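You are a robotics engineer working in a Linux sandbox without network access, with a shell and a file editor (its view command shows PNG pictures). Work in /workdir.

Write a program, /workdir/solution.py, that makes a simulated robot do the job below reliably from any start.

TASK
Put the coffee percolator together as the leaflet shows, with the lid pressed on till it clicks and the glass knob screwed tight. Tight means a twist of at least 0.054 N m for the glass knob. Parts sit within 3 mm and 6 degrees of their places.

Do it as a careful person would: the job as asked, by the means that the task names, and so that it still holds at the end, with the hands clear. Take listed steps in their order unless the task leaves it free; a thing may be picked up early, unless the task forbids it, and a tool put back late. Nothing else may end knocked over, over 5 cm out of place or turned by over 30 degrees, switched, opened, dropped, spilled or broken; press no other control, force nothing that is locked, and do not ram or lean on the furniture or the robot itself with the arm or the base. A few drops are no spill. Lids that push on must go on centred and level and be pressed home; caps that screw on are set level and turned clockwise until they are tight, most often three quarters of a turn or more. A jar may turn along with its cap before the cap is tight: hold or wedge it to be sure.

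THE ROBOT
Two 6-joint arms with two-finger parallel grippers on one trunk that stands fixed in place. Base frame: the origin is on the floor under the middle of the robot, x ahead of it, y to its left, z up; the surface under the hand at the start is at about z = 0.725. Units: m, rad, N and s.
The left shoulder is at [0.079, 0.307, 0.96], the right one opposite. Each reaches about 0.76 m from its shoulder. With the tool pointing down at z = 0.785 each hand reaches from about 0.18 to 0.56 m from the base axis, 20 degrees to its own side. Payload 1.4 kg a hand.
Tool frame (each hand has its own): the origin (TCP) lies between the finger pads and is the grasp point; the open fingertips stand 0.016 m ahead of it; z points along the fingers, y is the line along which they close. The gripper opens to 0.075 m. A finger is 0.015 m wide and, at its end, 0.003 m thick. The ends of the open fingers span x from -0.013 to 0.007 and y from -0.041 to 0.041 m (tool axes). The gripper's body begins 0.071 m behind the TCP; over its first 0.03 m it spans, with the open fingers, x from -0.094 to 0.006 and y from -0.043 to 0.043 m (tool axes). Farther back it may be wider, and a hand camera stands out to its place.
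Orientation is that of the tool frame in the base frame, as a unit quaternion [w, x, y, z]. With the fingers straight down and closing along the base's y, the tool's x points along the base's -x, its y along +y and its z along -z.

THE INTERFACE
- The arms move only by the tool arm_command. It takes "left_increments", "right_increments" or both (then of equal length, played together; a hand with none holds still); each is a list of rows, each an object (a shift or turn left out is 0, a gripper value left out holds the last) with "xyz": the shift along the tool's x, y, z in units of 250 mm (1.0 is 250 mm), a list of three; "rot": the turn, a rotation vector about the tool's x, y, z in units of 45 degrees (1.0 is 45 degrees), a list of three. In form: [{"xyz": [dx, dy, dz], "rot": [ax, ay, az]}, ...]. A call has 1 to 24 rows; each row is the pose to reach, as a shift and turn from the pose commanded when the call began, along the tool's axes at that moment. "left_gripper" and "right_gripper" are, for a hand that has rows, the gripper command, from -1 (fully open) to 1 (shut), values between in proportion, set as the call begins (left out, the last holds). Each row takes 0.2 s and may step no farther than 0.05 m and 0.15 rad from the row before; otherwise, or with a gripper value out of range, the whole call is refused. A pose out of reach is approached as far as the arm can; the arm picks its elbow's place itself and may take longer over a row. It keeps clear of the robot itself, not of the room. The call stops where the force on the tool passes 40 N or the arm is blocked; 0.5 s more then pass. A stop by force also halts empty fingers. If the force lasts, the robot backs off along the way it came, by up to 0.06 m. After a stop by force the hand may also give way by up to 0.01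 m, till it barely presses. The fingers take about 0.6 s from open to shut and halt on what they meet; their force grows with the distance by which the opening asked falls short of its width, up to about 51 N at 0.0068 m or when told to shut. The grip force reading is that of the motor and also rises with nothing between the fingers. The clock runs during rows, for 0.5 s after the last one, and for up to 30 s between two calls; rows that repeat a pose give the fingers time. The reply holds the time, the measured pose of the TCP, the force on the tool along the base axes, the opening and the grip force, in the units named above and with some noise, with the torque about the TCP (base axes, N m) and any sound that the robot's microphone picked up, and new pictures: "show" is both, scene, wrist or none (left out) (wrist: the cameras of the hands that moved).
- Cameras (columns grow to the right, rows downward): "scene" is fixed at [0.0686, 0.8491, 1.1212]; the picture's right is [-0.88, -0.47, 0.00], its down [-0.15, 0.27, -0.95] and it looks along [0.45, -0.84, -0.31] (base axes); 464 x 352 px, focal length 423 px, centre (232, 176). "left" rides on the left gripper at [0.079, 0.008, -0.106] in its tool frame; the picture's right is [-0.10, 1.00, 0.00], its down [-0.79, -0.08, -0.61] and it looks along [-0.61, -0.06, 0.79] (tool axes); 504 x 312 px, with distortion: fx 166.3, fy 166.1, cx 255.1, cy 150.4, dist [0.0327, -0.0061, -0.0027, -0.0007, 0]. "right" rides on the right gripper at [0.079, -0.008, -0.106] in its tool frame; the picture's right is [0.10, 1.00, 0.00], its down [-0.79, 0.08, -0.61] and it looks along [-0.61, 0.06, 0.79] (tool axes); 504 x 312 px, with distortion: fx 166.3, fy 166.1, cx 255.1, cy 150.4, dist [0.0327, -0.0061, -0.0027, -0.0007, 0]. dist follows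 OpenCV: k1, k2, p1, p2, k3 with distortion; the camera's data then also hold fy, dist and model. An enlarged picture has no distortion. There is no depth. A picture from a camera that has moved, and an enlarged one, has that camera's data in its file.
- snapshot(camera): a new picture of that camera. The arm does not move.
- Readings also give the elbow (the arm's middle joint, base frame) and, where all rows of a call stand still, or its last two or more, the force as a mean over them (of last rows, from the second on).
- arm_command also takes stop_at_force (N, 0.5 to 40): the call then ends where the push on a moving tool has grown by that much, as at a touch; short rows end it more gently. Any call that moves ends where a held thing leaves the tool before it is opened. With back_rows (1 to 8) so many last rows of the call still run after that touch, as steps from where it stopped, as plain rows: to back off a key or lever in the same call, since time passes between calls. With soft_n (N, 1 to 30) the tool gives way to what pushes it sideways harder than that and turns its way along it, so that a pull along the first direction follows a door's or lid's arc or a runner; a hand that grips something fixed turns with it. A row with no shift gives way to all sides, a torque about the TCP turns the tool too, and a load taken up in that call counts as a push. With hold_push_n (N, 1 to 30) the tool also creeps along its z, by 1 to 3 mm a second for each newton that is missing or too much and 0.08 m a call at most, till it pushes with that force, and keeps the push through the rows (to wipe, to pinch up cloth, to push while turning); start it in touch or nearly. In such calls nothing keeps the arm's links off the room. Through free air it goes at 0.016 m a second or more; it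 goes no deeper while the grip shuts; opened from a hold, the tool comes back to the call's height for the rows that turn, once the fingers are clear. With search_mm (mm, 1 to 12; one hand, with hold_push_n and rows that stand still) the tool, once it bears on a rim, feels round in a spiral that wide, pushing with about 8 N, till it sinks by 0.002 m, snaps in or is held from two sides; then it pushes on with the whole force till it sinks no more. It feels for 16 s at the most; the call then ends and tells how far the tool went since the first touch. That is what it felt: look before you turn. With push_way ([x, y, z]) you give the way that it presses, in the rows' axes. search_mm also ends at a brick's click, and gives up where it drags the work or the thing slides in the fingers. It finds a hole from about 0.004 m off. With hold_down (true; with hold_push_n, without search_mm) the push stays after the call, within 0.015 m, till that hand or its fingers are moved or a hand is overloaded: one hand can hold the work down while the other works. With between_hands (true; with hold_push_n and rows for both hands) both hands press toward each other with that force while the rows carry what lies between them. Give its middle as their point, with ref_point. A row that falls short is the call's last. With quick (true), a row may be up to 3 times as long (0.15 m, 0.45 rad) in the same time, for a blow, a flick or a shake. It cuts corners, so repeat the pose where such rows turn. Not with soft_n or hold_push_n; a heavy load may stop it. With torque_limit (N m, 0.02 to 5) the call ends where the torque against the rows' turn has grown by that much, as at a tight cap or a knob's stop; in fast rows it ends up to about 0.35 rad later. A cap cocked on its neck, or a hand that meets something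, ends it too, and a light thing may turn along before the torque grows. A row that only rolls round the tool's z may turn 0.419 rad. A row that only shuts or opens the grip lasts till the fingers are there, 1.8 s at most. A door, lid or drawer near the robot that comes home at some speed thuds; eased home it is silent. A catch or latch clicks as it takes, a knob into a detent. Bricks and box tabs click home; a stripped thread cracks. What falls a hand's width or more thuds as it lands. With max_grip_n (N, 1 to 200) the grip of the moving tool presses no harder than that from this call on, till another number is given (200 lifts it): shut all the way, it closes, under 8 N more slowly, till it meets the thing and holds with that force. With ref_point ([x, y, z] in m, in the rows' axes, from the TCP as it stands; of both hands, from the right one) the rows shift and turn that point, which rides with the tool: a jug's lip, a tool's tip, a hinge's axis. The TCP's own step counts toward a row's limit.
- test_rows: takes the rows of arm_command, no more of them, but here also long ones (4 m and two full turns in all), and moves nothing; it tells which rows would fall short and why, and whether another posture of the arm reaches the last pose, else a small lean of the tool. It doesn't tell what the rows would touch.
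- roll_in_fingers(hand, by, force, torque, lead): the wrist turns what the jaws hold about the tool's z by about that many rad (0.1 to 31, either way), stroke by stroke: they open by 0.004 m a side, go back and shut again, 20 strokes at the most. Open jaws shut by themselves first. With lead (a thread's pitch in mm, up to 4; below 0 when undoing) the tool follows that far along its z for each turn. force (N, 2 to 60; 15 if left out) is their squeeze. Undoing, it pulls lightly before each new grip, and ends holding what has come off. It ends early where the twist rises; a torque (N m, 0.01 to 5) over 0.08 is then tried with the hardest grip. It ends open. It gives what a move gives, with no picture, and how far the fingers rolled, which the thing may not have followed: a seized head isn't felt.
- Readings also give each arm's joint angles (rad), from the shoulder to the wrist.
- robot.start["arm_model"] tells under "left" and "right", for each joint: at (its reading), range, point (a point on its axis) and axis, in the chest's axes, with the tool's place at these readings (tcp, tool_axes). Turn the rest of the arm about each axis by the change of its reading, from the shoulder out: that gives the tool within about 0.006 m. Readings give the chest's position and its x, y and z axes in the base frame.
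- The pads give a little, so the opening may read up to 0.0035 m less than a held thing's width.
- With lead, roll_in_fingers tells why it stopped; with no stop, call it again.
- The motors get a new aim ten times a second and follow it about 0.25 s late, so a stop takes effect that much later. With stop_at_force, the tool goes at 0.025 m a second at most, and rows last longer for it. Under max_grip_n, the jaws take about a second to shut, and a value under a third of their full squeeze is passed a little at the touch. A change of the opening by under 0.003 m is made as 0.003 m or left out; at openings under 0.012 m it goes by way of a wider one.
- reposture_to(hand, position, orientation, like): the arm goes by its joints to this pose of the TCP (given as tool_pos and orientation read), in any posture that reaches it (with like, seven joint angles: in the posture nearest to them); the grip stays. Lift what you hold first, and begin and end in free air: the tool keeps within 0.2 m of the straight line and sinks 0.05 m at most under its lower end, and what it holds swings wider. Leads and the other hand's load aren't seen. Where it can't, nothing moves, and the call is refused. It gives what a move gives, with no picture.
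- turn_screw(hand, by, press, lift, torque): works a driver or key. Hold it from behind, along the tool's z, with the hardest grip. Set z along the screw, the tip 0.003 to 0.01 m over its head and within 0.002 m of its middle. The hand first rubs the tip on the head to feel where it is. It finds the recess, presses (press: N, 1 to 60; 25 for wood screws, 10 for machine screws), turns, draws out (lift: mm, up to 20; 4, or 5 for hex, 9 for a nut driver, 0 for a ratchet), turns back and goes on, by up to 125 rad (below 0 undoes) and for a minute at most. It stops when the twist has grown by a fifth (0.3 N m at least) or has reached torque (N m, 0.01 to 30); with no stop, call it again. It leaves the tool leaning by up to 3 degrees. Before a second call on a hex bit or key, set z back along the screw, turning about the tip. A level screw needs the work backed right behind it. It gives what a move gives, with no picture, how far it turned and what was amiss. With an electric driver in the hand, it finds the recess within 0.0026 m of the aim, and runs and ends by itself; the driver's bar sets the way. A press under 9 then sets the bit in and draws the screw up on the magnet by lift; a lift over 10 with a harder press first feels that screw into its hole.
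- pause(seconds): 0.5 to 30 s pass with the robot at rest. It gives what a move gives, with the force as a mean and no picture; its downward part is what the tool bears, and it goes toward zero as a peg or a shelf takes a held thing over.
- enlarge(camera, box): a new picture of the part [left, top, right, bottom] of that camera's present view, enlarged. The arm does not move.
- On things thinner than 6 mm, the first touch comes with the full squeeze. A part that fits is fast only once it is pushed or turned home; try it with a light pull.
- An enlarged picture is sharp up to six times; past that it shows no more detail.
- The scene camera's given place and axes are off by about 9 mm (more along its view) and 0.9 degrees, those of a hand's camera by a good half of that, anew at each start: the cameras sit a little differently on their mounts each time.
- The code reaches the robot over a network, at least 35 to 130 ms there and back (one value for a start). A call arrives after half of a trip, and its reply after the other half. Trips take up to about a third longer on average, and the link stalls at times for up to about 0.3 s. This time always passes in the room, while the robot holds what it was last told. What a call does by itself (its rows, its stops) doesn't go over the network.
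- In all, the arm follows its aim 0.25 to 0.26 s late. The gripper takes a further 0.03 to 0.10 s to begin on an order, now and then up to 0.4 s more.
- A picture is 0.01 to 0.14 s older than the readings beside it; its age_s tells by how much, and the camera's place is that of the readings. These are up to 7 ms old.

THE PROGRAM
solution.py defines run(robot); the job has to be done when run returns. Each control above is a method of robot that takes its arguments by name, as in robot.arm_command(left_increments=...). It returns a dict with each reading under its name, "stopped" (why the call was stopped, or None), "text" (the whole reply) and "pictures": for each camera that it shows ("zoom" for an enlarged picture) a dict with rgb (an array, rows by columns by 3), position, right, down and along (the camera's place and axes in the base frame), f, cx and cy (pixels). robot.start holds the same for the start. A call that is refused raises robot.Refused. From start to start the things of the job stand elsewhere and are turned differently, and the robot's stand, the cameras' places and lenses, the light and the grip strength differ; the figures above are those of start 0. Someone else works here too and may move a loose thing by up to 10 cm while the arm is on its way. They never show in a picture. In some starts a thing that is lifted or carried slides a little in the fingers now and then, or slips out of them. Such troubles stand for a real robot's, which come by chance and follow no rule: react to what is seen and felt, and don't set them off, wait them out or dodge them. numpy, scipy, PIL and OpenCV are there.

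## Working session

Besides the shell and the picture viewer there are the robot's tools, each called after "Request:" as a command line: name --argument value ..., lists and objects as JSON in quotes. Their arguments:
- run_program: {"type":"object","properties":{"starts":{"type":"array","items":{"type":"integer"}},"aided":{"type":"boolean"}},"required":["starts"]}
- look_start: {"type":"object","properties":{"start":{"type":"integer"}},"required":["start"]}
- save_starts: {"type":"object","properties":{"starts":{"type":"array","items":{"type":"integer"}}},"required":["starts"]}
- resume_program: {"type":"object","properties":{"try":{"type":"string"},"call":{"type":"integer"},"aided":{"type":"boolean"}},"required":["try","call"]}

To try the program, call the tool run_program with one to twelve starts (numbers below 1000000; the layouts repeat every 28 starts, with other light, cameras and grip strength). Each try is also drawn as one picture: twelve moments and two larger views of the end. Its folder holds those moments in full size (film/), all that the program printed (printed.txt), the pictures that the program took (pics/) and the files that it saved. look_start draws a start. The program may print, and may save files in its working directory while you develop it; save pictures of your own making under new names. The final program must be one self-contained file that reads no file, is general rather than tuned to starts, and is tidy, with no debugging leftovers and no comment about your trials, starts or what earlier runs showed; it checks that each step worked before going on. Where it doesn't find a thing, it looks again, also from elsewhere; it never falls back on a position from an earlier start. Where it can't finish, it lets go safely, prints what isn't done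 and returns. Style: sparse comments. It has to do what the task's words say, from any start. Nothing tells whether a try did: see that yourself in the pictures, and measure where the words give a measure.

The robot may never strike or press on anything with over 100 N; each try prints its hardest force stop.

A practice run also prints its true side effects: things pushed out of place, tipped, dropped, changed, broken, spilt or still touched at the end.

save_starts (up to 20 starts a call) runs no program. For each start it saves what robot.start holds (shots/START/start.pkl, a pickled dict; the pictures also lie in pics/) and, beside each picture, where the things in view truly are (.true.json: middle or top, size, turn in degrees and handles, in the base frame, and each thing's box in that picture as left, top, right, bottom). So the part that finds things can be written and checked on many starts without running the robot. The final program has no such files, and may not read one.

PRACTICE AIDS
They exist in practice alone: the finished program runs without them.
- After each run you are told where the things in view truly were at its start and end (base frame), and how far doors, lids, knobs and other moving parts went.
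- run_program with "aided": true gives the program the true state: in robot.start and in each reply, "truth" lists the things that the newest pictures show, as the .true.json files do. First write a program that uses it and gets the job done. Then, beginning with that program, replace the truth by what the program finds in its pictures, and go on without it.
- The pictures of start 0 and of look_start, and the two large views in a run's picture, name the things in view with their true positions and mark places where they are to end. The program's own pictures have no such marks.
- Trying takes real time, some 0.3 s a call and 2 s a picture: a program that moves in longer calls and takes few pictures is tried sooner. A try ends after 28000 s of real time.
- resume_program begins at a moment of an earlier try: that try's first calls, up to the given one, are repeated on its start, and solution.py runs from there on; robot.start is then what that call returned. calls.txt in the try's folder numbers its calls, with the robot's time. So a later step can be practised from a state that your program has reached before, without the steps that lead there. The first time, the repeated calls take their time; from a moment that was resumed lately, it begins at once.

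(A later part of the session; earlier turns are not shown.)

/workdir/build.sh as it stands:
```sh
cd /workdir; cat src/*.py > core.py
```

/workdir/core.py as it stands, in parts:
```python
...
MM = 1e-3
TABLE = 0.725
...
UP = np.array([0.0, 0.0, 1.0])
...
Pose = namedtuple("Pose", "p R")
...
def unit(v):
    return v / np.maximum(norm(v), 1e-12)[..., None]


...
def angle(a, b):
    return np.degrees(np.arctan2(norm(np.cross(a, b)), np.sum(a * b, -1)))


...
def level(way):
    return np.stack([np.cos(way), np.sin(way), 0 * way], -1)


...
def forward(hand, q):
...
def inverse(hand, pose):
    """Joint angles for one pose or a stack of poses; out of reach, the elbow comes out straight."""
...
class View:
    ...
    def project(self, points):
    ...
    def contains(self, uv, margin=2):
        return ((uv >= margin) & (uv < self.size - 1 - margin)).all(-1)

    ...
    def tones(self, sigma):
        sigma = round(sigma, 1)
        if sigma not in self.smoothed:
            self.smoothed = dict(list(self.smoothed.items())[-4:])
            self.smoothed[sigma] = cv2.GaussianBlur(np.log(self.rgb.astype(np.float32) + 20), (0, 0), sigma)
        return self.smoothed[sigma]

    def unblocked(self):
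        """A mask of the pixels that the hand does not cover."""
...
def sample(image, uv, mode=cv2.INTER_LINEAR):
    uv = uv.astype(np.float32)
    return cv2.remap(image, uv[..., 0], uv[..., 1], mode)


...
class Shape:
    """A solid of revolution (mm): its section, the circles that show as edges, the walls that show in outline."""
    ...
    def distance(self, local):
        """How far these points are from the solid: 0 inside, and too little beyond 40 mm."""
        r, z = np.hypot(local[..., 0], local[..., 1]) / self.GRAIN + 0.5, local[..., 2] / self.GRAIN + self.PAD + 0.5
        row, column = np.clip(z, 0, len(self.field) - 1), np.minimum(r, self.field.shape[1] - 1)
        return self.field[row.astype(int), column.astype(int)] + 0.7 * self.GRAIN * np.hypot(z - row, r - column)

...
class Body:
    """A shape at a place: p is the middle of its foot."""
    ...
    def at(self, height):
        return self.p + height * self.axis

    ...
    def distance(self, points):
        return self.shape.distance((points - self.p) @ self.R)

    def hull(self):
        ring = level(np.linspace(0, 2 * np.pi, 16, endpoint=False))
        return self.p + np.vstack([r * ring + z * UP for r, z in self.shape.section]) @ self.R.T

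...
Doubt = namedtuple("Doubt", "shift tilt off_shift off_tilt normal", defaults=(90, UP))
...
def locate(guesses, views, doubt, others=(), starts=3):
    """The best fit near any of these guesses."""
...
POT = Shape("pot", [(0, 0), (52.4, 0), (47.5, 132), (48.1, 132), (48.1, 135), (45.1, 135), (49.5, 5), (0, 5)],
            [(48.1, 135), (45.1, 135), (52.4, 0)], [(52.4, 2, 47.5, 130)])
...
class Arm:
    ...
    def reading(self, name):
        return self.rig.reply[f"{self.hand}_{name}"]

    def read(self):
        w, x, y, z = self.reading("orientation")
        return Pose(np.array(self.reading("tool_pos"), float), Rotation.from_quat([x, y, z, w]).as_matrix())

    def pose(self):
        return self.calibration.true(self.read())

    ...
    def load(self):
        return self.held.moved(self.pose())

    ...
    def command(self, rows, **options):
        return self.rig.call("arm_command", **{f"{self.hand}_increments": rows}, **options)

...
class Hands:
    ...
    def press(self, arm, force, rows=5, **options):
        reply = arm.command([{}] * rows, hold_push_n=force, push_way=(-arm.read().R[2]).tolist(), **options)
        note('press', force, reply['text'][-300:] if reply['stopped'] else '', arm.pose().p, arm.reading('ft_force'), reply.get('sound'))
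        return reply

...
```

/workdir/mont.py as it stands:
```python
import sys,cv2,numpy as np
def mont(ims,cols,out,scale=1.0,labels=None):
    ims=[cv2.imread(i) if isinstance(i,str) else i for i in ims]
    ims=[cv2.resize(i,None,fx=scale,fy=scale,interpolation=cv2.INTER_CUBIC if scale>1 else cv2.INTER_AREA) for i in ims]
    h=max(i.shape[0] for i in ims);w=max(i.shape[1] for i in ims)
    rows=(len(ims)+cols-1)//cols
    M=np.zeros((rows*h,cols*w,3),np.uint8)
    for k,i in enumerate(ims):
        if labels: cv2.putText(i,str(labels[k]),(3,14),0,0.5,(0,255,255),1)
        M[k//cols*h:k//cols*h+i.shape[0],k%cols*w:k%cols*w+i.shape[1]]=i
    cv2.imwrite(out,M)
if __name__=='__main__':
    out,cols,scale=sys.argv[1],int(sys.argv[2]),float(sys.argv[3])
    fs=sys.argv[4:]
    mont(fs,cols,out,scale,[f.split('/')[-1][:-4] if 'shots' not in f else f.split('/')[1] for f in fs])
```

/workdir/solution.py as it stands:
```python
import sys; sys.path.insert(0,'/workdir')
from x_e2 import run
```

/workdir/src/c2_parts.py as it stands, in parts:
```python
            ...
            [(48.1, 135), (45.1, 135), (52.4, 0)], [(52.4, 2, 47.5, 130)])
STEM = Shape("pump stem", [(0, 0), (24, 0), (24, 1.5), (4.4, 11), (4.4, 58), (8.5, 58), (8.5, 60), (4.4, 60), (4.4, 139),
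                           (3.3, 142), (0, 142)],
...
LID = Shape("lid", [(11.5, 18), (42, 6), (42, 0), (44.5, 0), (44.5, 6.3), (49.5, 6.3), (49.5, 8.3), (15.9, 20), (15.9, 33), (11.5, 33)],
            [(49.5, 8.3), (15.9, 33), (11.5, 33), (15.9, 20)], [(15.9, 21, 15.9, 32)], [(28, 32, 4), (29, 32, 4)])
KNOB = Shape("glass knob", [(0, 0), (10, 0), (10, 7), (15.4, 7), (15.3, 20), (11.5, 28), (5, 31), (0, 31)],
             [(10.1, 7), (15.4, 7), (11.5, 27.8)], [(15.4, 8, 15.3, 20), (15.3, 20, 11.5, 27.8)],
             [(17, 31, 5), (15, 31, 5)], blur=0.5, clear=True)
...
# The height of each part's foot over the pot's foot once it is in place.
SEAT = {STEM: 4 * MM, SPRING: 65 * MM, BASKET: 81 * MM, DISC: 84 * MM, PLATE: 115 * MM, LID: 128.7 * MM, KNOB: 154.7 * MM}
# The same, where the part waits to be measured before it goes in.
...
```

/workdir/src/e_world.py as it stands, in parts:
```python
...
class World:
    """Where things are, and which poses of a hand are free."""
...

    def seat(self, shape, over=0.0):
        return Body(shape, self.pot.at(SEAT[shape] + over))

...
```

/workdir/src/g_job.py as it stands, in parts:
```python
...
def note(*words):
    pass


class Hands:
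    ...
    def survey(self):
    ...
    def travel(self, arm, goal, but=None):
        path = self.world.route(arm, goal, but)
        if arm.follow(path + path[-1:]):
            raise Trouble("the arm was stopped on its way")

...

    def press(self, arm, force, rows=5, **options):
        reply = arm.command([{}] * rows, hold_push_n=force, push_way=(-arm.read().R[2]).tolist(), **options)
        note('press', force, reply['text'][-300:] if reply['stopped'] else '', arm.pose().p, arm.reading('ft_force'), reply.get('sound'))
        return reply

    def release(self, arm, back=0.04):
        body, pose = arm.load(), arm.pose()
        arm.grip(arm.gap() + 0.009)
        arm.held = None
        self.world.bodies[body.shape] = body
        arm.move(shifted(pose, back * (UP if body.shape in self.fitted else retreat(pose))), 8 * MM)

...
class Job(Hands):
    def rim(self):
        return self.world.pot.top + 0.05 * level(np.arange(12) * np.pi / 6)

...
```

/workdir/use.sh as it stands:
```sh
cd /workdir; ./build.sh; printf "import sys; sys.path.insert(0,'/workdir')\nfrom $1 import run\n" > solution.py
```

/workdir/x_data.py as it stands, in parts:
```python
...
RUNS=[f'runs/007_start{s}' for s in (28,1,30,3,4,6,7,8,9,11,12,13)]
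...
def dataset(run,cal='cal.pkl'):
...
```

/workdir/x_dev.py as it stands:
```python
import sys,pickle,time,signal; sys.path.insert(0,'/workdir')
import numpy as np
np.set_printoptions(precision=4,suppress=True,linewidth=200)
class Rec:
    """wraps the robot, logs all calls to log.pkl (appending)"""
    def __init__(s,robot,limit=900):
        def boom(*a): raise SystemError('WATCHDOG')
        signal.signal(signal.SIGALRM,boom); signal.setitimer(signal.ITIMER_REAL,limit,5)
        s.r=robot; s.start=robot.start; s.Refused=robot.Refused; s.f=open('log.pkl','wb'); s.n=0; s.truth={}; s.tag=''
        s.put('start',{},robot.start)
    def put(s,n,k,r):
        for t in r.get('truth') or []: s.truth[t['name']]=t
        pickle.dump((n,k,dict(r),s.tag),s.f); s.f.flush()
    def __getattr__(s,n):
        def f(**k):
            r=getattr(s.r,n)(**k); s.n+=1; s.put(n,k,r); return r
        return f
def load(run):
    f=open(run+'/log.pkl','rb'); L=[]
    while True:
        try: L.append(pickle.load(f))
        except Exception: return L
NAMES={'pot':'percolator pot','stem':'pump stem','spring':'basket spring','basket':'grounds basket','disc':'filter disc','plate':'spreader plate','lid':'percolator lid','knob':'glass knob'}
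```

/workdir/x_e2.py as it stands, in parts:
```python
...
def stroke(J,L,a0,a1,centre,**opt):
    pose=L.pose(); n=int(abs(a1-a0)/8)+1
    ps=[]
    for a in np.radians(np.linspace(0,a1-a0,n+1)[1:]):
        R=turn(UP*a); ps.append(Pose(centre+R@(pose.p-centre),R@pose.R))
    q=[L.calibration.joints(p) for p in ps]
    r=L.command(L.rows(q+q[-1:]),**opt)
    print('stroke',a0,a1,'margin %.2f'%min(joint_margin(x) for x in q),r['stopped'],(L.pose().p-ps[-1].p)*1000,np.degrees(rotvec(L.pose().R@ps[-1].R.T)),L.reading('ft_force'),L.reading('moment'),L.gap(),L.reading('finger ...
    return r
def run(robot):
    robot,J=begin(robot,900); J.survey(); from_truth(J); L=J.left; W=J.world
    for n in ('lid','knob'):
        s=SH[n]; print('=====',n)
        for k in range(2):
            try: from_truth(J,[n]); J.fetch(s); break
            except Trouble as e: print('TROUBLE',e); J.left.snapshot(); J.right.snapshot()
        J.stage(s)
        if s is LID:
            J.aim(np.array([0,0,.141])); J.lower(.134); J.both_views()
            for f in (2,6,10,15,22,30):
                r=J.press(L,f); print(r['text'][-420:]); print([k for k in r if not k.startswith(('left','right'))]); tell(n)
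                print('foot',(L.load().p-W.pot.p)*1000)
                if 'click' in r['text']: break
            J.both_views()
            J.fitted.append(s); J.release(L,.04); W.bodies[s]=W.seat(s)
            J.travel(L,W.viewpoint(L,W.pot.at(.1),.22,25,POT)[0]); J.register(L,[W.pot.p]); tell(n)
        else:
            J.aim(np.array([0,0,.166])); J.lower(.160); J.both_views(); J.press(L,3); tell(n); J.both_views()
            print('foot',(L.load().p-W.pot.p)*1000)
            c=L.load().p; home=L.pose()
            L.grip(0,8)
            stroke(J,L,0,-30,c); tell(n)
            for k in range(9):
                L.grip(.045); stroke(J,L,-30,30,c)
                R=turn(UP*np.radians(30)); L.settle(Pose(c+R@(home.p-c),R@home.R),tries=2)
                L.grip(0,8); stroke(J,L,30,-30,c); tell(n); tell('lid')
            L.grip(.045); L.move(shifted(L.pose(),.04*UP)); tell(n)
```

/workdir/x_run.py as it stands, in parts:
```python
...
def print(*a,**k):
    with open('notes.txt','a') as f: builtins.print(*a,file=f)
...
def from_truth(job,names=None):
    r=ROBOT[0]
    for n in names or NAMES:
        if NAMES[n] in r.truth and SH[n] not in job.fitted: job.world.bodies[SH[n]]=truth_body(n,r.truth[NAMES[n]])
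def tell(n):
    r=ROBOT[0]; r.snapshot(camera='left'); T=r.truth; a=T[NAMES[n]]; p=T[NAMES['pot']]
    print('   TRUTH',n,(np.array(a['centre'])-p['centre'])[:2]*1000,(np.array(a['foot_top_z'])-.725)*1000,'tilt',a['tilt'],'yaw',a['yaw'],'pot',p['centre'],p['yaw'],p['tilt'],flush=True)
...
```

```bash
cd /workdir; grep -v "^\['\|joint angles\|^chest\|^right_\|^elbow" runs/013_start9/notes.txt | cut -c1-200 | tail -75 | grep -n "press\|TRUTH\|foot\|aim\|lower\|pot\|click\|held\|plan"
```

```text
6:[41 59s] plan right 0 15 (array([0.336, 0.144, 0.725]), array([0., 0., 1.]))
10:[56 78s] #4 held right lid sc 0.76 d [0.9 1.2 1.9] da 0.2 tilt 0.7
11:[58 85s] #5 held right lid sc 0.66 d [-0.1  0.8 -0.1] da 0.2 tilt 0.2
12:[62 91s] press 2  [0.3341 0.1407 0.7676] [-1.8, -2.1, 2.8] None
14:[64 94s] plan left 0 20 None
18:[79 114s] #8 held left lid sc 0.59 d [ 0.6 -0.3  0.6] da 0.5 tilt 0.3
19:[83 126s] #9 pot left pot sc 0.68 d [-10.1  -5.5  -3.2] da 1.0 tilt 1.0
20:[84 127s] #10 pot right pot sc 0.76 d [-12.7   1.9  -5.3] da 1.4 tilt 1.4
21:[84 128s] #11 held left lid sc 0.65 d [ 0.  -0.7  0. ] da 1.0 tilt 0.5
22:[87 132s] #12 pot left pot sc 0.66 d [ 0.2 -2.8 -1. ] da 0.9 tilt 0.9
23:[87 132s] aim [1.1468 2.9511 1.5313] 0.9924
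24:[89 134s] #13 pot left pot sc 0.60 d [ 0.6  0.4 -1.3] da 0.3 tilt 0.3
25:[89 134s] aim [ 0.2555 -1.408   1.3956] 0.3619
26:[91 137s] #14 pot left pot sc 0.60 d [ 0.2 -0.   0.2] da 0.1 tilt 0.1
27:[91 137s] aim [-1.0667 -0.5706 -1.0609] 0.1784
28:[93 139s] #15 pot left pot sc 0.61 d [ 0.4  1.  -1.5] da 0.5 tilt 0.5
29:[93 139s] aim [-0.6644 -1.1005  3.06  ] 0.3456
30:[95 142s] #16 pot left pot sc 0.61 d [-0.1  0.9  0. ] da 0.1 tilt 0.1
31:[95 142s] aim [-0.9479 -0.925   0.0635] 0.312
32:[97 144s] #17 pot left pot sc 0.62 d [0.1 0.6 0. ] da 0.2 tilt 0.2
33:[97 144s] aim [-0.1792 -0.5533 -0.3277] 0.2464
34:[98 146s] lower 0.134 None [-0.2249  0.7492  0.5204] [0.9, 0.4, 0.5]
35:[99 147s] #18 pot left pot sc 0.56 d [-0.7 -0.4 -0.6] da 0.4 tilt 0.4
36:[100 149s] #19 pot right pot sc 0.55 d [-1.3 -2.7  2.3] da 2.3 tilt 2.3
37:[101 152s] press 2  [0.5042 0.1203 0.8985] [1.4, -1.1, 4.2] None
40:   TRUTH lid [-2. -2.] [129. 163.] tilt 1 yaw -48.0 pot [0.504, 0.127, 0.792] 44.0 0
41:foot [  0.4819   0.3536 134.2422]
42:[103 155s] press 6  [0.5038 0.1203 0.898 ] [2.0, -1.4, 5.4] None
45:   TRUTH lid [-2. -2.] [129. 163.] tilt 0 yaw -48.0 pot [0.504, 0.127, 0.792] 44.0 0
46:foot [  0.1032   0.3389 133.7376]
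47:[105 158s] press 10  [0.5039 0.1204 0.8971] [0.3, -0.9, 8.5] None
50:   TRUTH lid [-2. -2.] [129. 162.] tilt 0 yaw -48.0 pot [0.504, 0.127, 0.792] 44.0 0
51:foot [  0.3082   0.5227 132.8642]
52:[107 161s] press 15  [0.5032 0.1203 0.8947] [-0.2, -1.0, 16.0] None
56:   TRUTH lid [-2. -2.] [128. 161.] tilt 0 yaw -48.0 pot [0.504, 0.127, 0.792] 44.0 0
57:foot [ -0.3481   0.393  130.4729]
58:[109 164s] press 22  [0.5031 0.1202 0.8939] [-1.8, -0.1, 20.6] None
61:   TRUTH lid [-2. -2.] [128. 161.] tilt 0 yaw -49.0 pot [0.504, 0.127, 0.792] 44.0 0
62:foot [ -0.1927   0.2351 129.7531]
63:[111 168s] press 30  [0.5028 0.1206 0.89  ] [-6.0, 1.5, 26.9] None
66:   TRUTH lid [-2. -2.] [128. 161.] tilt 0 yaw -49.0 pot [0.504, 0.127, 0.792] 44.0 0
67:foot [ -0.6351   0.6211 125.8185]
68:[113 170s] #20 pot left pot sc 0.36 d [-5.4  0.   3.6] da 1.0 tilt 1.0
69:[114 172s] #21 pot right pot sc 0.41 d [ 4.4 -1.7  2.7] da 1.5 tilt 1.5
70:[118 178s] #22 pot left pot sc 0.28 d [ 3.7 -3.8  5.9] da 2.2 tilt 2.2
```

```bash
cd /workdir; grep "^\[[0-9]\|heard\|TRUTH\|^foot" runs/013_start5/notes.txt | cut -c1-200 | head -42;  grep "^\[[0-9]\|heard" runs/013_start9/notes.txt | cut -c1-200 | sed -n '1,22p;37,50p'; python3 mont.py v/a.png 4 1 $(ls runs/013_start9/ov/* | tail -16)
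```

```text
[36 41s] mount 0.6731
[36 42s] mount 0.749
[36 46s] calibration 0.0013
[40 57s] #1 sight left lid sc 0.81 d [  3.3 -11.6  -5.7] da 0.3 tilt 0.3
[40 57s] plan left 0 35 None
[44 61s] #2 sight left lid sc 0.78 d [-0.6 -3.5  1.6] da 0.5 tilt 0.5
[47 63s] #3 sight left lid sc 0.70 d [ 0.   0.5 -1.2] da 0.1 tilt 0.6
[52 69s] gripped 0.03 56.2 [-0.488   0.0377 -0.1825]
[54 72s] #4 held left lid sc 0.73 d [ 0.9 -0.5  0.4] da 0.3 tilt 0.9
[58 84s] #5 pot left pot sc 0.77 d [ 3.5 -5.   2.9] da 1.4 tilt 1.4
[59 86s] #6 pot right pot sc 0.82 d [-2.3  0.  -2. ] da 1.0 tilt 1.0
[59 86s] #7 held left lid sc 0.69 d [ 2.1 -0.3  0. ] da 0.9 tilt 0.6
[62 90s] #8 pot left pot sc 0.72 d [-0.1 -1.7  1.1] da 0.4 tilt 0.4
[62 90s] aim [ 1.3199  0.8233 -1.7021] 0.2918
[64 92s] #9 pot left pot sc 0.70 d [-0.1 -0.   0.1] da 0.2 tilt 0.2
[64 92s] aim [ 0.7763 -0.3845  0.1908] 0.2036
[66 94s] #10 pot left pot sc 0.68 d [ 0.4  0.4 -0.2] da 0.1 tilt 0.1
[66 94s] aim [-1.3161 -0.2582  0.0277] 0.1589
[68 96s] #11 pot left pot sc 0.75 d [ 0.6  0.7 -0.3] da 0.3 tilt 0.3
[68 96s] aim [-0.277  -0.1913  2.0794] 0.533
[70 98s] #12 pot left pot sc 0.71 d [-0.6  0.5 -0.8] da 0.1 tilt 0.1
[70 98s] aim [ 0.974  -1.1523  1.2004] 0.4243
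[72 100s] #13 pot left pot sc 0.68 d [-0.4 -0.9  0.7] da 0.4 tilt 0.4
[72 100s] aim [ 0.2593 -0.1097 -2.1096] 0.3048
[73 102s] lower 0.134 None [-0.9829  1.0167  0.9947] [-0.3, 0.3, -0.2]
[74 103s] #14 pot left pot sc 0.67 d [0.2 0.5 0.2] da 0.1 tilt 0.1
[75 105s] #15 pot right pot sc 0.73 d [ 0.1  1.1 -0.2] da 0.3 tilt 0.3
[76 107s] press 2  [0.4298 0.1621 0.893 ] [-1.6, 1.0, -1.4] None
   TRUTH lid [-1.  3.] [130. 164.] tilt 0 yaw 128.0 pot [0.436, 0.166, 0.792] -79.0 0
foot [  0.8533   0.0513 129.5222]
[78 110s] press 6  [0.4309 0.1622 0.8913] [-3.7, 0.5, 2.9] None
   TRUTH lid [0. 3.] [129. 162.] tilt 0 yaw 128.0 pot [0.436, 0.166, 0.793] -79.0 0
foot [  2.0787   0.1296 127.8645]
[80 113s] press 10  [0.4312 0.162  0.8906] [-4.2, 0.9, 8.2] None
   TRUTH lid [1. 3.] [129. 163.] tilt 0 yaw 128.0 pot [0.436, 0.166, 0.793] -79.0 0
foot [  2.5201  -0.0892 127.2214]
[82 116s] press 15  [0.4316 0.1622 0.8895] [-7.3, 1.5, 12.8] None
heard: snap
['stopped', 'text', 'time_s', 'chest position', 'chest axes', 'heard', 'truth', 'pictures']
   TRUTH lid [0. 2.] [128. 162.] tilt 1 yaw 128.0 pot [0.437, 0.166, 0.793] -79.0 1
foot [  3.0944   0.0129 126.1042]
[84 118s] press 22  [0.4392 0.1592 0.887 ] [-8.6, 2.5, 20.8] None
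[36 42s] mount 0.6959
[36 43s] mount 0.7384
[36 47s] calibration 0.0014
[41 58s] #1 sight left lid sc 0.73 d [ 6.5 -2.2 -6.4] da 0.2 tilt 0.2
[41 59s] plan right 0 15 (array([0.336, 0.144, 0.725]), array([0., 0., 1.]))
[46 68s] #2 sight right lid sc 0.80 d [-11.2  -4.4   2.7] da 0.7 tilt 0.7
[49 71s] #3 sight right lid sc 0.73 d [-2.3  1.6 -0.5] da 0.1 tilt 0.7
[54 75s] gripped 0.0309 52.6 [-0.8394 -0.0475 -0.4876]
[56 78s] #4 held right lid sc 0.76 d [0.9 1.2 1.9] da 0.2 tilt 0.7
[58 85s] #5 held right lid sc 0.66 d [-0.1  0.8 -0.1] da 0.2 tilt 0.2
[62 91s] press 2  [0.3341 0.1407 0.7676] [-1.8, -2.1, 2.8] None
[62 91s] put down [0.1884 0.2296 5.1742]
[64 94s] plan left 0 20 None
[71 104s] #6 sight left lid sc 0.76 d [15.1  0.7 -2.2] da 0.2 tilt 0.2
[74 106s] #7 sight left lid sc 0.67 d [ 0.7  1.7 -0.7] da 0.4 tilt 0.4
[77 110s] gripped 0.0305 53.4 [ 0.3486 -0.2603 -0.5518]
[79 114s] #8 held left lid sc 0.59 d [ 0.6 -0.3  0.6] da 0.5 tilt 0.3
[83 126s] #9 pot left pot sc 0.68 d [-10.1  -5.5  -3.2] da 1.0 tilt 1.0
[84 127s] #10 pot right pot sc 0.76 d [-12.7   1.9  -5.3] da 1.4 tilt 1.4
[84 128s] #11 held left lid sc 0.65 d [ 0.  -0.7  0. ] da 1.0 tilt 0.5
[87 132s] #12 pot left pot sc 0.66 d [ 0.2 -2.8 -1. ] da 0.9 tilt 0.9
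[87 132s] aim [1.1468 2.9511 1.5313] 0.9924
[103 155s] press 6  [0.5038 0.1203 0.898 ] [2.0, -1.4, 5.4] None
[105 158s] press 10  [0.5039 0.1204 0.8971] [0.3, -0.9, 8.5] None
[0.2, -0.3, 1.2]
[107 161s] press 15  [0.5032 0.1203 0.8947] [-0.2, -1.0, 16.0] None
heard: snap
['stopped', 'text', 'time_s', 'chest position', 'chest axes', 'heard', 'truth', 'pictures']
[109 164s] press 22  [0.5031 0.1202 0.8939] [-1.8, -0.1, 20.6] None
[111 168s] press 30  [0.5028 0.1206 0.89  ] [-6.0, 1.5, 26.9] None
[113 170s] #20 pot left pot sc 0.36 d [-5.4  0.   3.6] da 1.0 tilt 1.0
[114 172s] #21 pot right pot sc 0.41 d [ 4.4 -1.7  2.7] da 1.5 tilt 1.5
[118 178s] #22 pot left pot sc 0.28 d [ 3.7 -3.8  5.9] da 2.2 tilt 2.2
```

View /workdir/v/a.png

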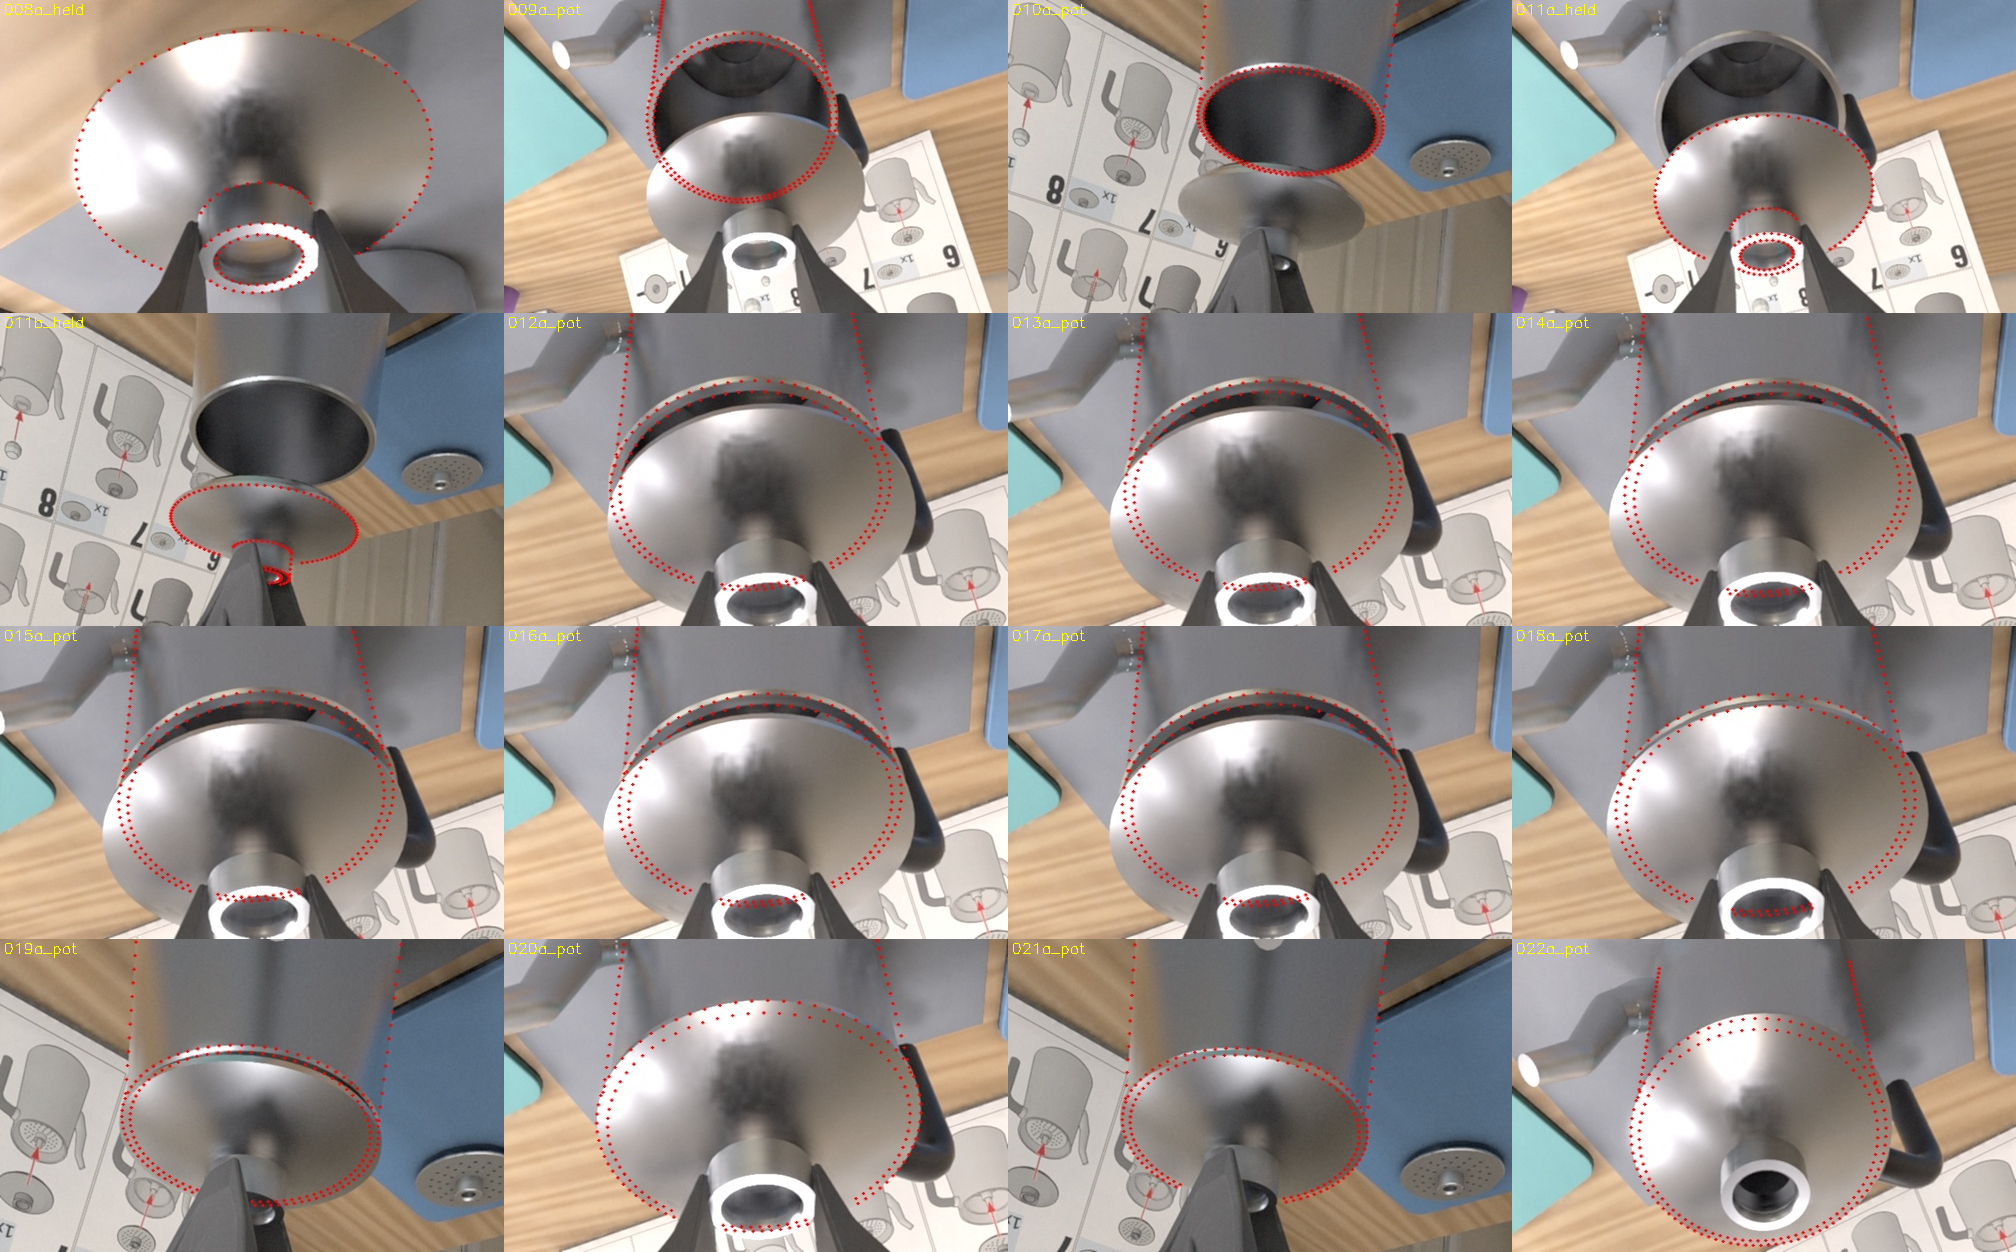

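```bash
cd /workdir; export OMP_NUM_THREADS=1; cat > x_t9.py <<'EOF'
from x_data import *
def jac(q):
    p=forward('left',q).p
    return np.stack([(forward('left',q+1e-5*e).p-p)/1e-5 for e in np.eye(6)],1)
for run in ('runs/013_start5','runs/013_start9'):
    L=load(run); last=None
    for i,(n,k,r,t) in enumerate(L):
        for T in r.get('truth') or []:
            if T['name']=='percolator pot' and (T['centre'],T['yaw'])!=last: last=(T['centre'],T['yaw']); print(i,n,last,r.get('right_tool_pos'),r.get('left_tool_pos'))
        if k.get('hold_push_n') and 'left_increments' in k:
            w,x,y,z=r['left_orientation']; P=Pose(np.array(r['left_tool_pos']),Rotation.from_quat([x,y,z,w]).as_matrix()); q=inverse('left',P); J=jac(q)
            F=np.array(r['left_mean force']); print(i,k['hold_push_n'],'t',r['time_s'],P.p,'q',q.round(3),'F',F,'M',r['left_moment'])
            for kp in ([80,80,80,10,10,10],[80,80,80,40,10,10]): print('     defl',(J/kp@J.T@F*1000).round(1),'for vertical',(J/kp@J.T@UP*1000).round(2))
print(L[-12][2]['text'])
EOF
timeout 100 python3 x_t9.py
```

```text
0 start ([0.437, 0.166, 0.792], -78.0) [0.2766, -0.4365, 0.9885] [0.2764, 0.1882, 1.0195]
53 arm_command ([0.436, 0.166, 0.792], -79.0) [0.3062, -0.3448, 0.9808] [0.5864, -0.0005, 0.8028]
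76 2 t 89.2 [0.4286 0.1738 0.8884] q [-0.353  0.179  2.066  0.321  1.651 -0.099] F [-0.93 -0.14  0.27] M [0.01, -0.01, 0.0]
     defl [-4.7 -0.4 -2.1] for vertical [ 3.58 -1.18  3.89]
     defl [-2.2 -1.4 -1. ] for vertical [ 2.1  -0.64  3.23]
78 arm_command ([0.436, 0.166, 0.793], -79.0) [0.3378, 0.0739, 1.0169] [0.4297, 0.1739, 0.8867]
78 6 t 90.8 [0.4297 0.1739 0.8867] q [-0.352  0.184  2.068  0.311  1.65  -0.096] F [-2.89  0.87  5.31] M [-0.04, -0.15, 0.03]
     defl [0.6 0.1 9.3] for vertical [ 3.61 -1.19  3.91]
     defl [ 3.4 -1.  10.5] for vertical [ 2.12 -0.64  3.24]
80 10 t 92.4 [0.43   0.1737 0.886 ] q [-0.352  0.184  2.073  0.303  1.651 -0.094] F [-4.52  1.22 10.07] M [0.01, -0.1, 0.01]
     defl [ 7.6 -2.8 21.7] for vertical [ 3.63 -1.2   3.93]
     defl [ 9.1 -3.3 22.3] for vertical [ 2.13 -0.64  3.25]
82 arm_command ([0.437, 0.166, 0.793], -79.0) [0.3378, 0.0739, 1.0168] [0.4304, 0.1739, 0.8848]
82 15 t 94.0 [0.4304 0.1739 0.8848] q [-0.351  0.184  2.08   0.291  1.649 -0.093] F [-6.52  1.86 13.46] M [0.0, -0.11, 0.03]
     defl [ 7.5 -2.4 27.1] for vertical [ 3.66 -1.21  3.95]
     defl [11.  -3.7 28.7] for vertical [ 2.14 -0.65  3.26]
84 arm_command ([0.445, 0.163, 0.793], -78.0) [0.3378, 0.0739, 1.0168] [0.4381, 0.1711, 0.8821]
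84 22 t 95.6 [0.4381 0.1711 0.8821] q [-0.353  0.195  2.095  0.227  1.655 -0.094] F [-7.53  2.21 19.29] M [-0.05, -0.1, -0.01]
     defl [27.  -8.6 50. ] for vertical [ 3.85 -1.27  4.24]
     defl [22.6 -6.9 47.8] for vertical [ 2.23 -0.68  3.42]
86 arm_command ([0.458, 0.159, 0.793], -78.0) [0.3378, 0.0739, 1.0168] [0.4482, 0.168, 0.8764]
86 30 t 97.2 [0.4482 0.168  0.8764] q [-0.352  0.214  2.124  0.127  1.655 -0.091] F [-8.23  2.28 23.  ] M [0.02, 0.03, -0.09]
     defl [ 44.3 -15.2  69.9] for vertical [ 4.09 -1.36  4.64]
     defl [ 31.7 -10.6  62.7] for vertical [ 2.34 -0.72  3.63]
0 start ([0.519, 0.12, 0.792], 74.0) [0.2999, -0.1471, 0.9918] [0.3101, 0.1221, 0.9921]
57 arm_command ([0.503, 0.127, 0.792], 44.0) [0.3379, 0.1436, 0.8055] [0.2842, 0.3552, 0.981]
98 arm_command ([0.504, 0.127, 0.792], 44.0) [0.4048, 0.0303, 1.0122] [0.5014, 0.1298, 0.8927]
101 2 t 140.9 [0.5016 0.1299 0.8918] q [-0.383  0.738  1.154  0.968  1.629 -0.052] F [ 2.29 -1.8   3.04] M [0.03, -0.16, 0.0]
     defl [ 21.4 -13.5  16. ] for vertical [ 1.79 -0.58  3.58]
     defl [ 8.7 -8.4 14.7] for vertical [ 1.38 -0.42  3.54]
103 6 t 142.7 [0.5012 0.1299 0.8913] q [-0.384  0.737  1.159  0.965  1.63  -0.055] F [ 2.76 -1.78  5.56] M [0.06, -0.11, 0.02]
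     defl [ 29.  -15.1  25.9] for vertical [ 1.79 -0.59  3.57]
     defl [13.5 -8.8 24.2] for vertical [ 1.38 -0.42  3.53]
105 10 t 144.4 [0.5013 0.1301 0.8904] q [-0.383  0.735  1.165  0.958  1.63  -0.054] F [ 0.25 -1.14  8.31] M [0.09, -0.15, 0.04]
     defl [ 17.2 -11.8  30.9] for vertical [ 1.81 -0.59  3.58]
     defl [11.1 -9.4 30.2] for vertical [ 1.4  -0.43  3.53]
107 15 t 146.1 [0.5005 0.13   0.888 ] q [-0.384  0.731  1.183  0.943  1.63  -0.053] F [-1.37 -0.78 13.59] M [0.07, -0.04, 0.08]
     defl [ 16.3 -12.3  46.5] for vertical [ 1.85 -0.61  3.57]
     defl [ 14.6 -11.6  46.3] for vertical [ 1.42 -0.44  3.53]
109 22 t 147.9 [0.5004 0.1299 0.8872] q [-0.385  0.724  1.198  0.929  1.632 -0.057] F [-1.99 -0.15 20.24] M [-0.01, -0.02, 0.08]
     defl [ 25.2 -12.6  69. ] for vertical [ 1.89 -0.63  3.59]
     defl [ 23.4 -11.9  68.8] for vertical [ 1.45 -0.44  3.54]
111 30 t 149.6 [0.4999 0.1303 0.8833] q [-0.384  0.726  1.21   0.917  1.632 -0.055] F [-4.89  0.97 26.32] M [-0.01, -0.2, 0.08]
     defl [17.2 -8.5 84.1] for vertical [ 1.91 -0.63  3.57]
     defl [ 25.7 -12.   85.1] for vertical [ 1.47 -0.45  3.52]
time_s: 146.1
left_tool_pos: [0.5005, 0.13, 0.888]
left_orientation: [0.145, 0.159, 0.977, -0.002]
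left_ft_force: [-0.2, -1.0, 16.0]
left_mean force: [-1.37, -0.78, 13.59]
left_moment: [0.07, -0.04, 0.08]
left_finger_gap: 0.03
left_finger_force: 52.7
left_joint angles: [0.384, 0.73, 0.0, 1.185, 0.942, 1.63, 0.054]
left_elbow: [0.2422, 0.2271, 1.157]
right_tool_pos: [0.4048, 0.0303, 1.0122]
right_orientation: [0.409, -0.315, 0.841, 0.163]
right_ft_force: [0.1, -0.5, -0.7]
right_mean force: [-0.05, 0.11, -0.16]
right_moment: [0.03, -0.01, 0.0]
right_finger_gap: 0.0749
right_finger_force: 0.0
right_joint angles: [0.768, 0.166, 0.0, 1.749, 0.316, 1.593, 0.04]
right_elbow: [0.1059, -0.2559, 1.2199]
left joints allow a turn about the tool's z of: [1.396, -2.094]
chest position: [-0.0002, -0.0002, 0.9598]
chest axes: [[1.0, 0.0, 0.0004], [0.0, 1.0, 0.0001], [-0.0004, -0.0001, 1.0]]
heard: snap
```

```bash
cd /workdir; export OMP_NUM_THREADS=1
cat > x_t10.py <<'EOF'
from x_data import *
ims=[]
for run in RUNS:
    rig,V=dataset(run); V=[v for v in V if v.tag=='survey']; T=V[-1].truth['pot']
    g=Body(POT,np.r_[T['centre'][:2],TABLE])
    good=sorted(V,key=lambda v:angle(g.middle-v.p,v.R[:,2]))[:3]
    pot=locate([g],good,Doubt(.015,1,.004)); 
    ways=np.radians(np.arange(0,360,3)); out=[]
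    # vertical slice through handle plane
    r,z=np.meshgrid(np.arange(-.11,.11,.0007),np.arange(.16,0,-.0007))
    d=level(np.radians(T['yaw']))
    v=max([v for v in V if v.contains(v.project(pot.hull()),20).all()],key=lambda v:abs(unit(v.p-pot.middle)@np.cross(d,UP)))
    im=sample(v.rgb,v.project(pot.p+r[...,None]*d+z[...,None]*UP))[...,::-1].copy()
    for x in (-.1,-.075,-.05,.05,.075,.1): cv2.line(im,(int((x+.11)/.0007),0),(int((x+.11)/.0007),300),(0,0,255),1)
    for x in (.05,.1,.135): cv2.line(im,(0,int((.16-x)/.0007)),(400,int((.16-x)/.0007)),(0,0,255),1)
    ims.append(im)
mont(ims,4,'v/a.png',1.3)
EOF
timeout 300 python3 x_t10.py
```

```text
(no output)
```

View /workdir/v/a.png

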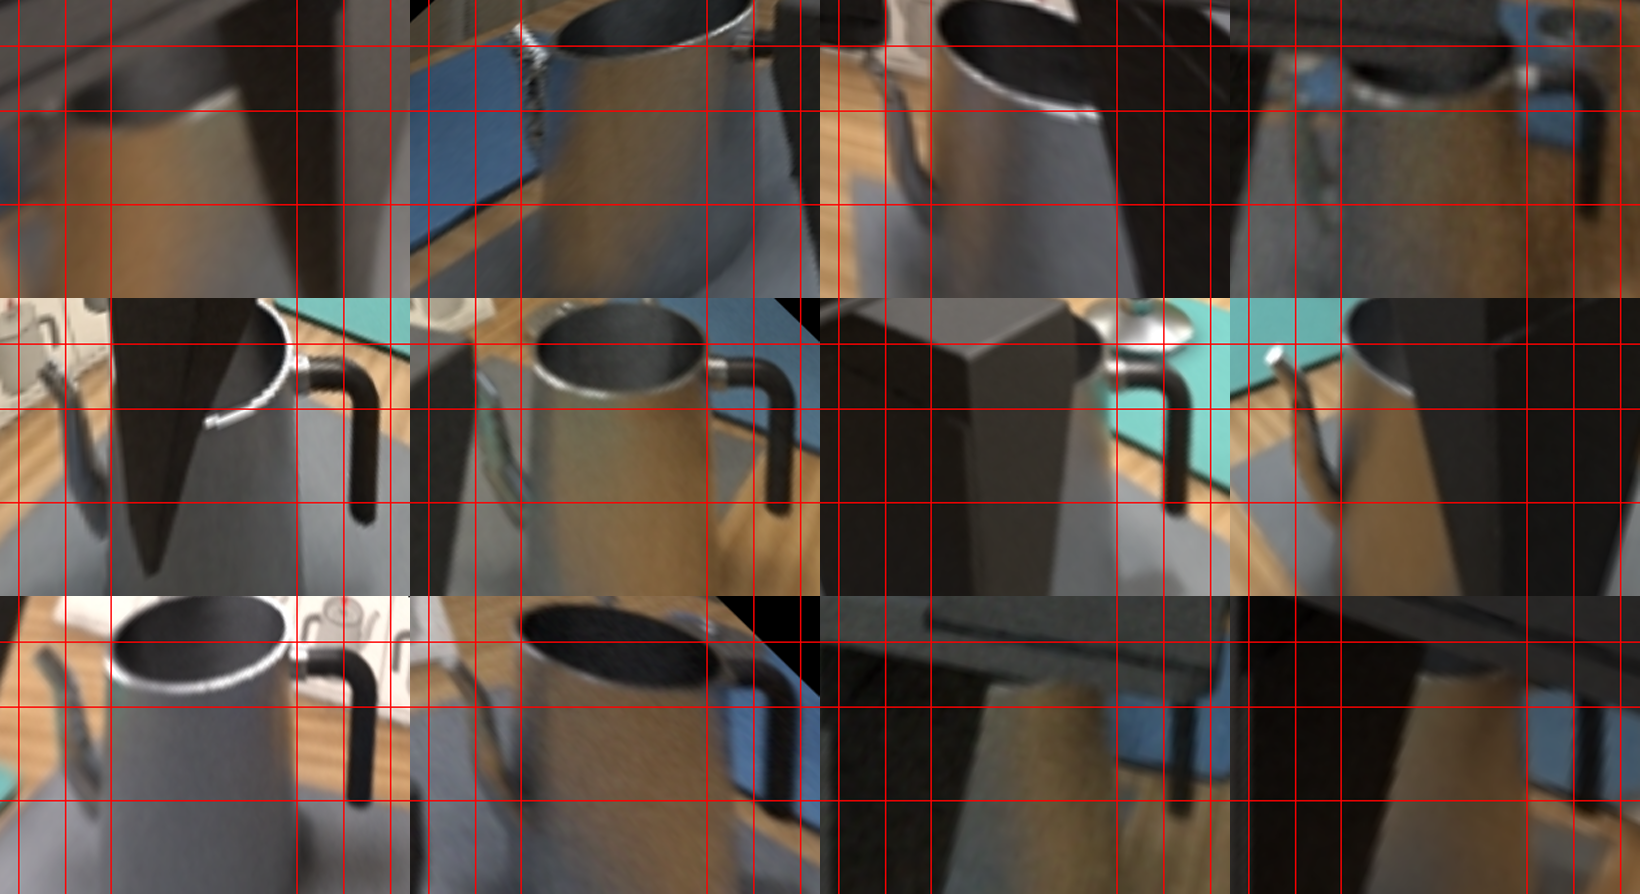

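```bash
cd /workdir; export OMP_NUM_THREADS=1; python3 - <<'EOF'
import re
p='src/c2_parts.py'; s=open(p).read()
s=s.replace('''STEM = Shape(''','''COVERED = Shape("pot", [(0, 0), (52.4, 0), (47.5, 132), (49.5, 134.3), (49.5, 136.3), (15.9, 148), (15.9, 161), (11.5, 161),
                        (11.5, 146), (0, 146)],
                [(49.5, 136.3), (15.9, 161), (11.5, 161), (15.9, 148), (52.4, 0)], [(52.4, 2, 47.5, 125), (15.9, 149, 15.9, 160)])
HANDLE = MM * np.array([(66, 121), (79, 118), (88, 104), (87, 85), (87, 67), (86, 50)])
SPOUT = MM * np.array([(-57, 45), (-64, 66), (-70, 88), (-77, 109), (-86, 126)])
STEM = Shape(''',1)
s=s.replace('LID: 128.7 * MM, KNOB: 154.7 * MM','LID: 128 * MM, KNOB: 154 * MM')
open(p,'w').write(s)
p='src/e_world.py'; s=open(p).read()
s=s.replace('''    def seat(self, shape''','''    def find_handle(self, views):
        """The handle is the dark bar that stands off the pot; the spout is opposite."""
        ways = np.radians(np.arange(0, 360, 4))
        points = self.pot.p + level(ways)[:, None] * HANDLE[:, :1] + UP * HANDLE[:, 1:]
        total = count = 0
        for view in views:
            uv = view.project(points)
            rays = points[:, :, None] + unit(view.p - points)[:, :, None] * np.arange(0, 0.15, 0.01)[:, None]
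            seen = (sample(view.unblocked(), uv, cv2.INTER_NEAREST) > 0) & (Body(COVERED, self.pot.p).distance(rays) > 0).all(2)
            total = total + seen * (sample(view.tones(1), uv).max(2) - np.median(view.tones(1)))
            count = count + seen
        way = ways[np.argmin(total.sum(1) / (count.sum(1) + 3))]
        self.fittings = np.array([[*(r * level(way) + z * UP), 0.013] for r, z in (*HANDLE, *SPOUT)])
        return way

    def seat(self, shape''',1)
open(p,'w').write(s)
p='src/g_job.py'; s=open(p).read()
s=s.replace('''    def press(self, arm, force, rows=5, **options):
        reply = arm.command([{}] * rows, hold_push_n=force, push_way=(-arm.read().R[2]).tolist(), **options)
        note('press', force, reply['text'][-300:] if reply['stopped'] else '', arm.pose().p, arm.reading('ft_force'), reply.get('sound'))''','''    def press(self, arm, force, rows=5, way=-UP, **options):
        reply = arm.command([{}] * rows, hold_push_n=force, push_way=(way @ arm.read().R).tolist(), **options)
        note('press', force, reply['stopped'], arm.pose().p, arm.reading('ft_force'), reply.get('heard'))''')
s=s.replace('''        return self.world.pot.top + 0.05 * level''','''        return self.world.pot.at(POT.height) + 0.05 * level''')
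open(p,'w').write(s)
EOF
./build.sh; cat > x_t10.py <<'EOF'
from x_data import *
for run in RUNS:
    rig,V=dataset(run); V=[v for v in V if v.tag=='survey']; T=V[-1].truth['pot']
    g=Body(POT,np.r_[T['centre'][:2],TABLE])
    good=sorted(V,key=lambda v:angle(g.middle-v.p,v.R[:,2]))[:3]
    W=World(None); W.bodies[POT]=locate([g],good,Doubt(.015,1,.004)); t=time.time()
    print(run,T['yaw'],(np.degrees(W.find_handle(V))-T['yaw']+180)%360-180,W.pot.score,time.time()-t)
EOF
timeout 300 python3 x_t10.py
python3 - <<'EOF'
p='/workdir/x_e2.py'; s=open(p).read()
a=s.index("            for f in (2,6"); b=s.index("            J.travel(L,W.viewpoint")
s=s[:a]+'''            J.press(L,2); z=L.pose().R[:,2]; way=z*[-1,-1,1]
            for f in (16,21,27):
                r=J.press(L,f,14,way); tell(n)
                if r.get('heard'): break
            J.press(L,2,20,way); tell(n)
            J.release(L,.04); del W.bodies[LID]; W.bodies[POT]=Body(COVERED,W.pot.p)
'''+s[b:]
s=s.replace("J.survey(); from_truth(J);","V=J.survey(); from_truth(J); J.world.find_handle(V);").replace("r.get('sound')","r.get('heard')")
open(p,'w').write(s)
EOF
./use.sh x_e2
```

```text
runs/007_start28 -59.0 -13.0 0.5016902521595193 0.06452131271362305
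runs/007_start1 -74.0 22.0 0.3719367984048893 0.06151580810546875
runs/007_start30 -77.0 -3.0 0.47264634070621964 0.0617525577545166
runs/007_start3 173.0 -5.0 0.6052743915689736 0.06282234191894531
runs/007_start4 -148.0 -4.0 0.696600833647332 0.05977988243103027
runs/007_start6 149.0 -1.0 0.4720964271436024 0.06418895721435547
runs/007_start7 -135.0 7.0 0.3417706277219603 0.06622719764709473
runs/007_start8 31.0 1.0 0.5750689450160237 0.06709098815917969
runs/007_start9 74.0 2.0 0.33586189294872176 0.058452606201171875
runs/007_start11 113.0 3.0 0.4267113647184721 0.06165361404418945
runs/007_start12 166.0 -2.0 0.44966764449958063 0.061623573303222656
runs/007_start13 140.0 -4.0 0.5321679908429408 0.06561064720153809
```

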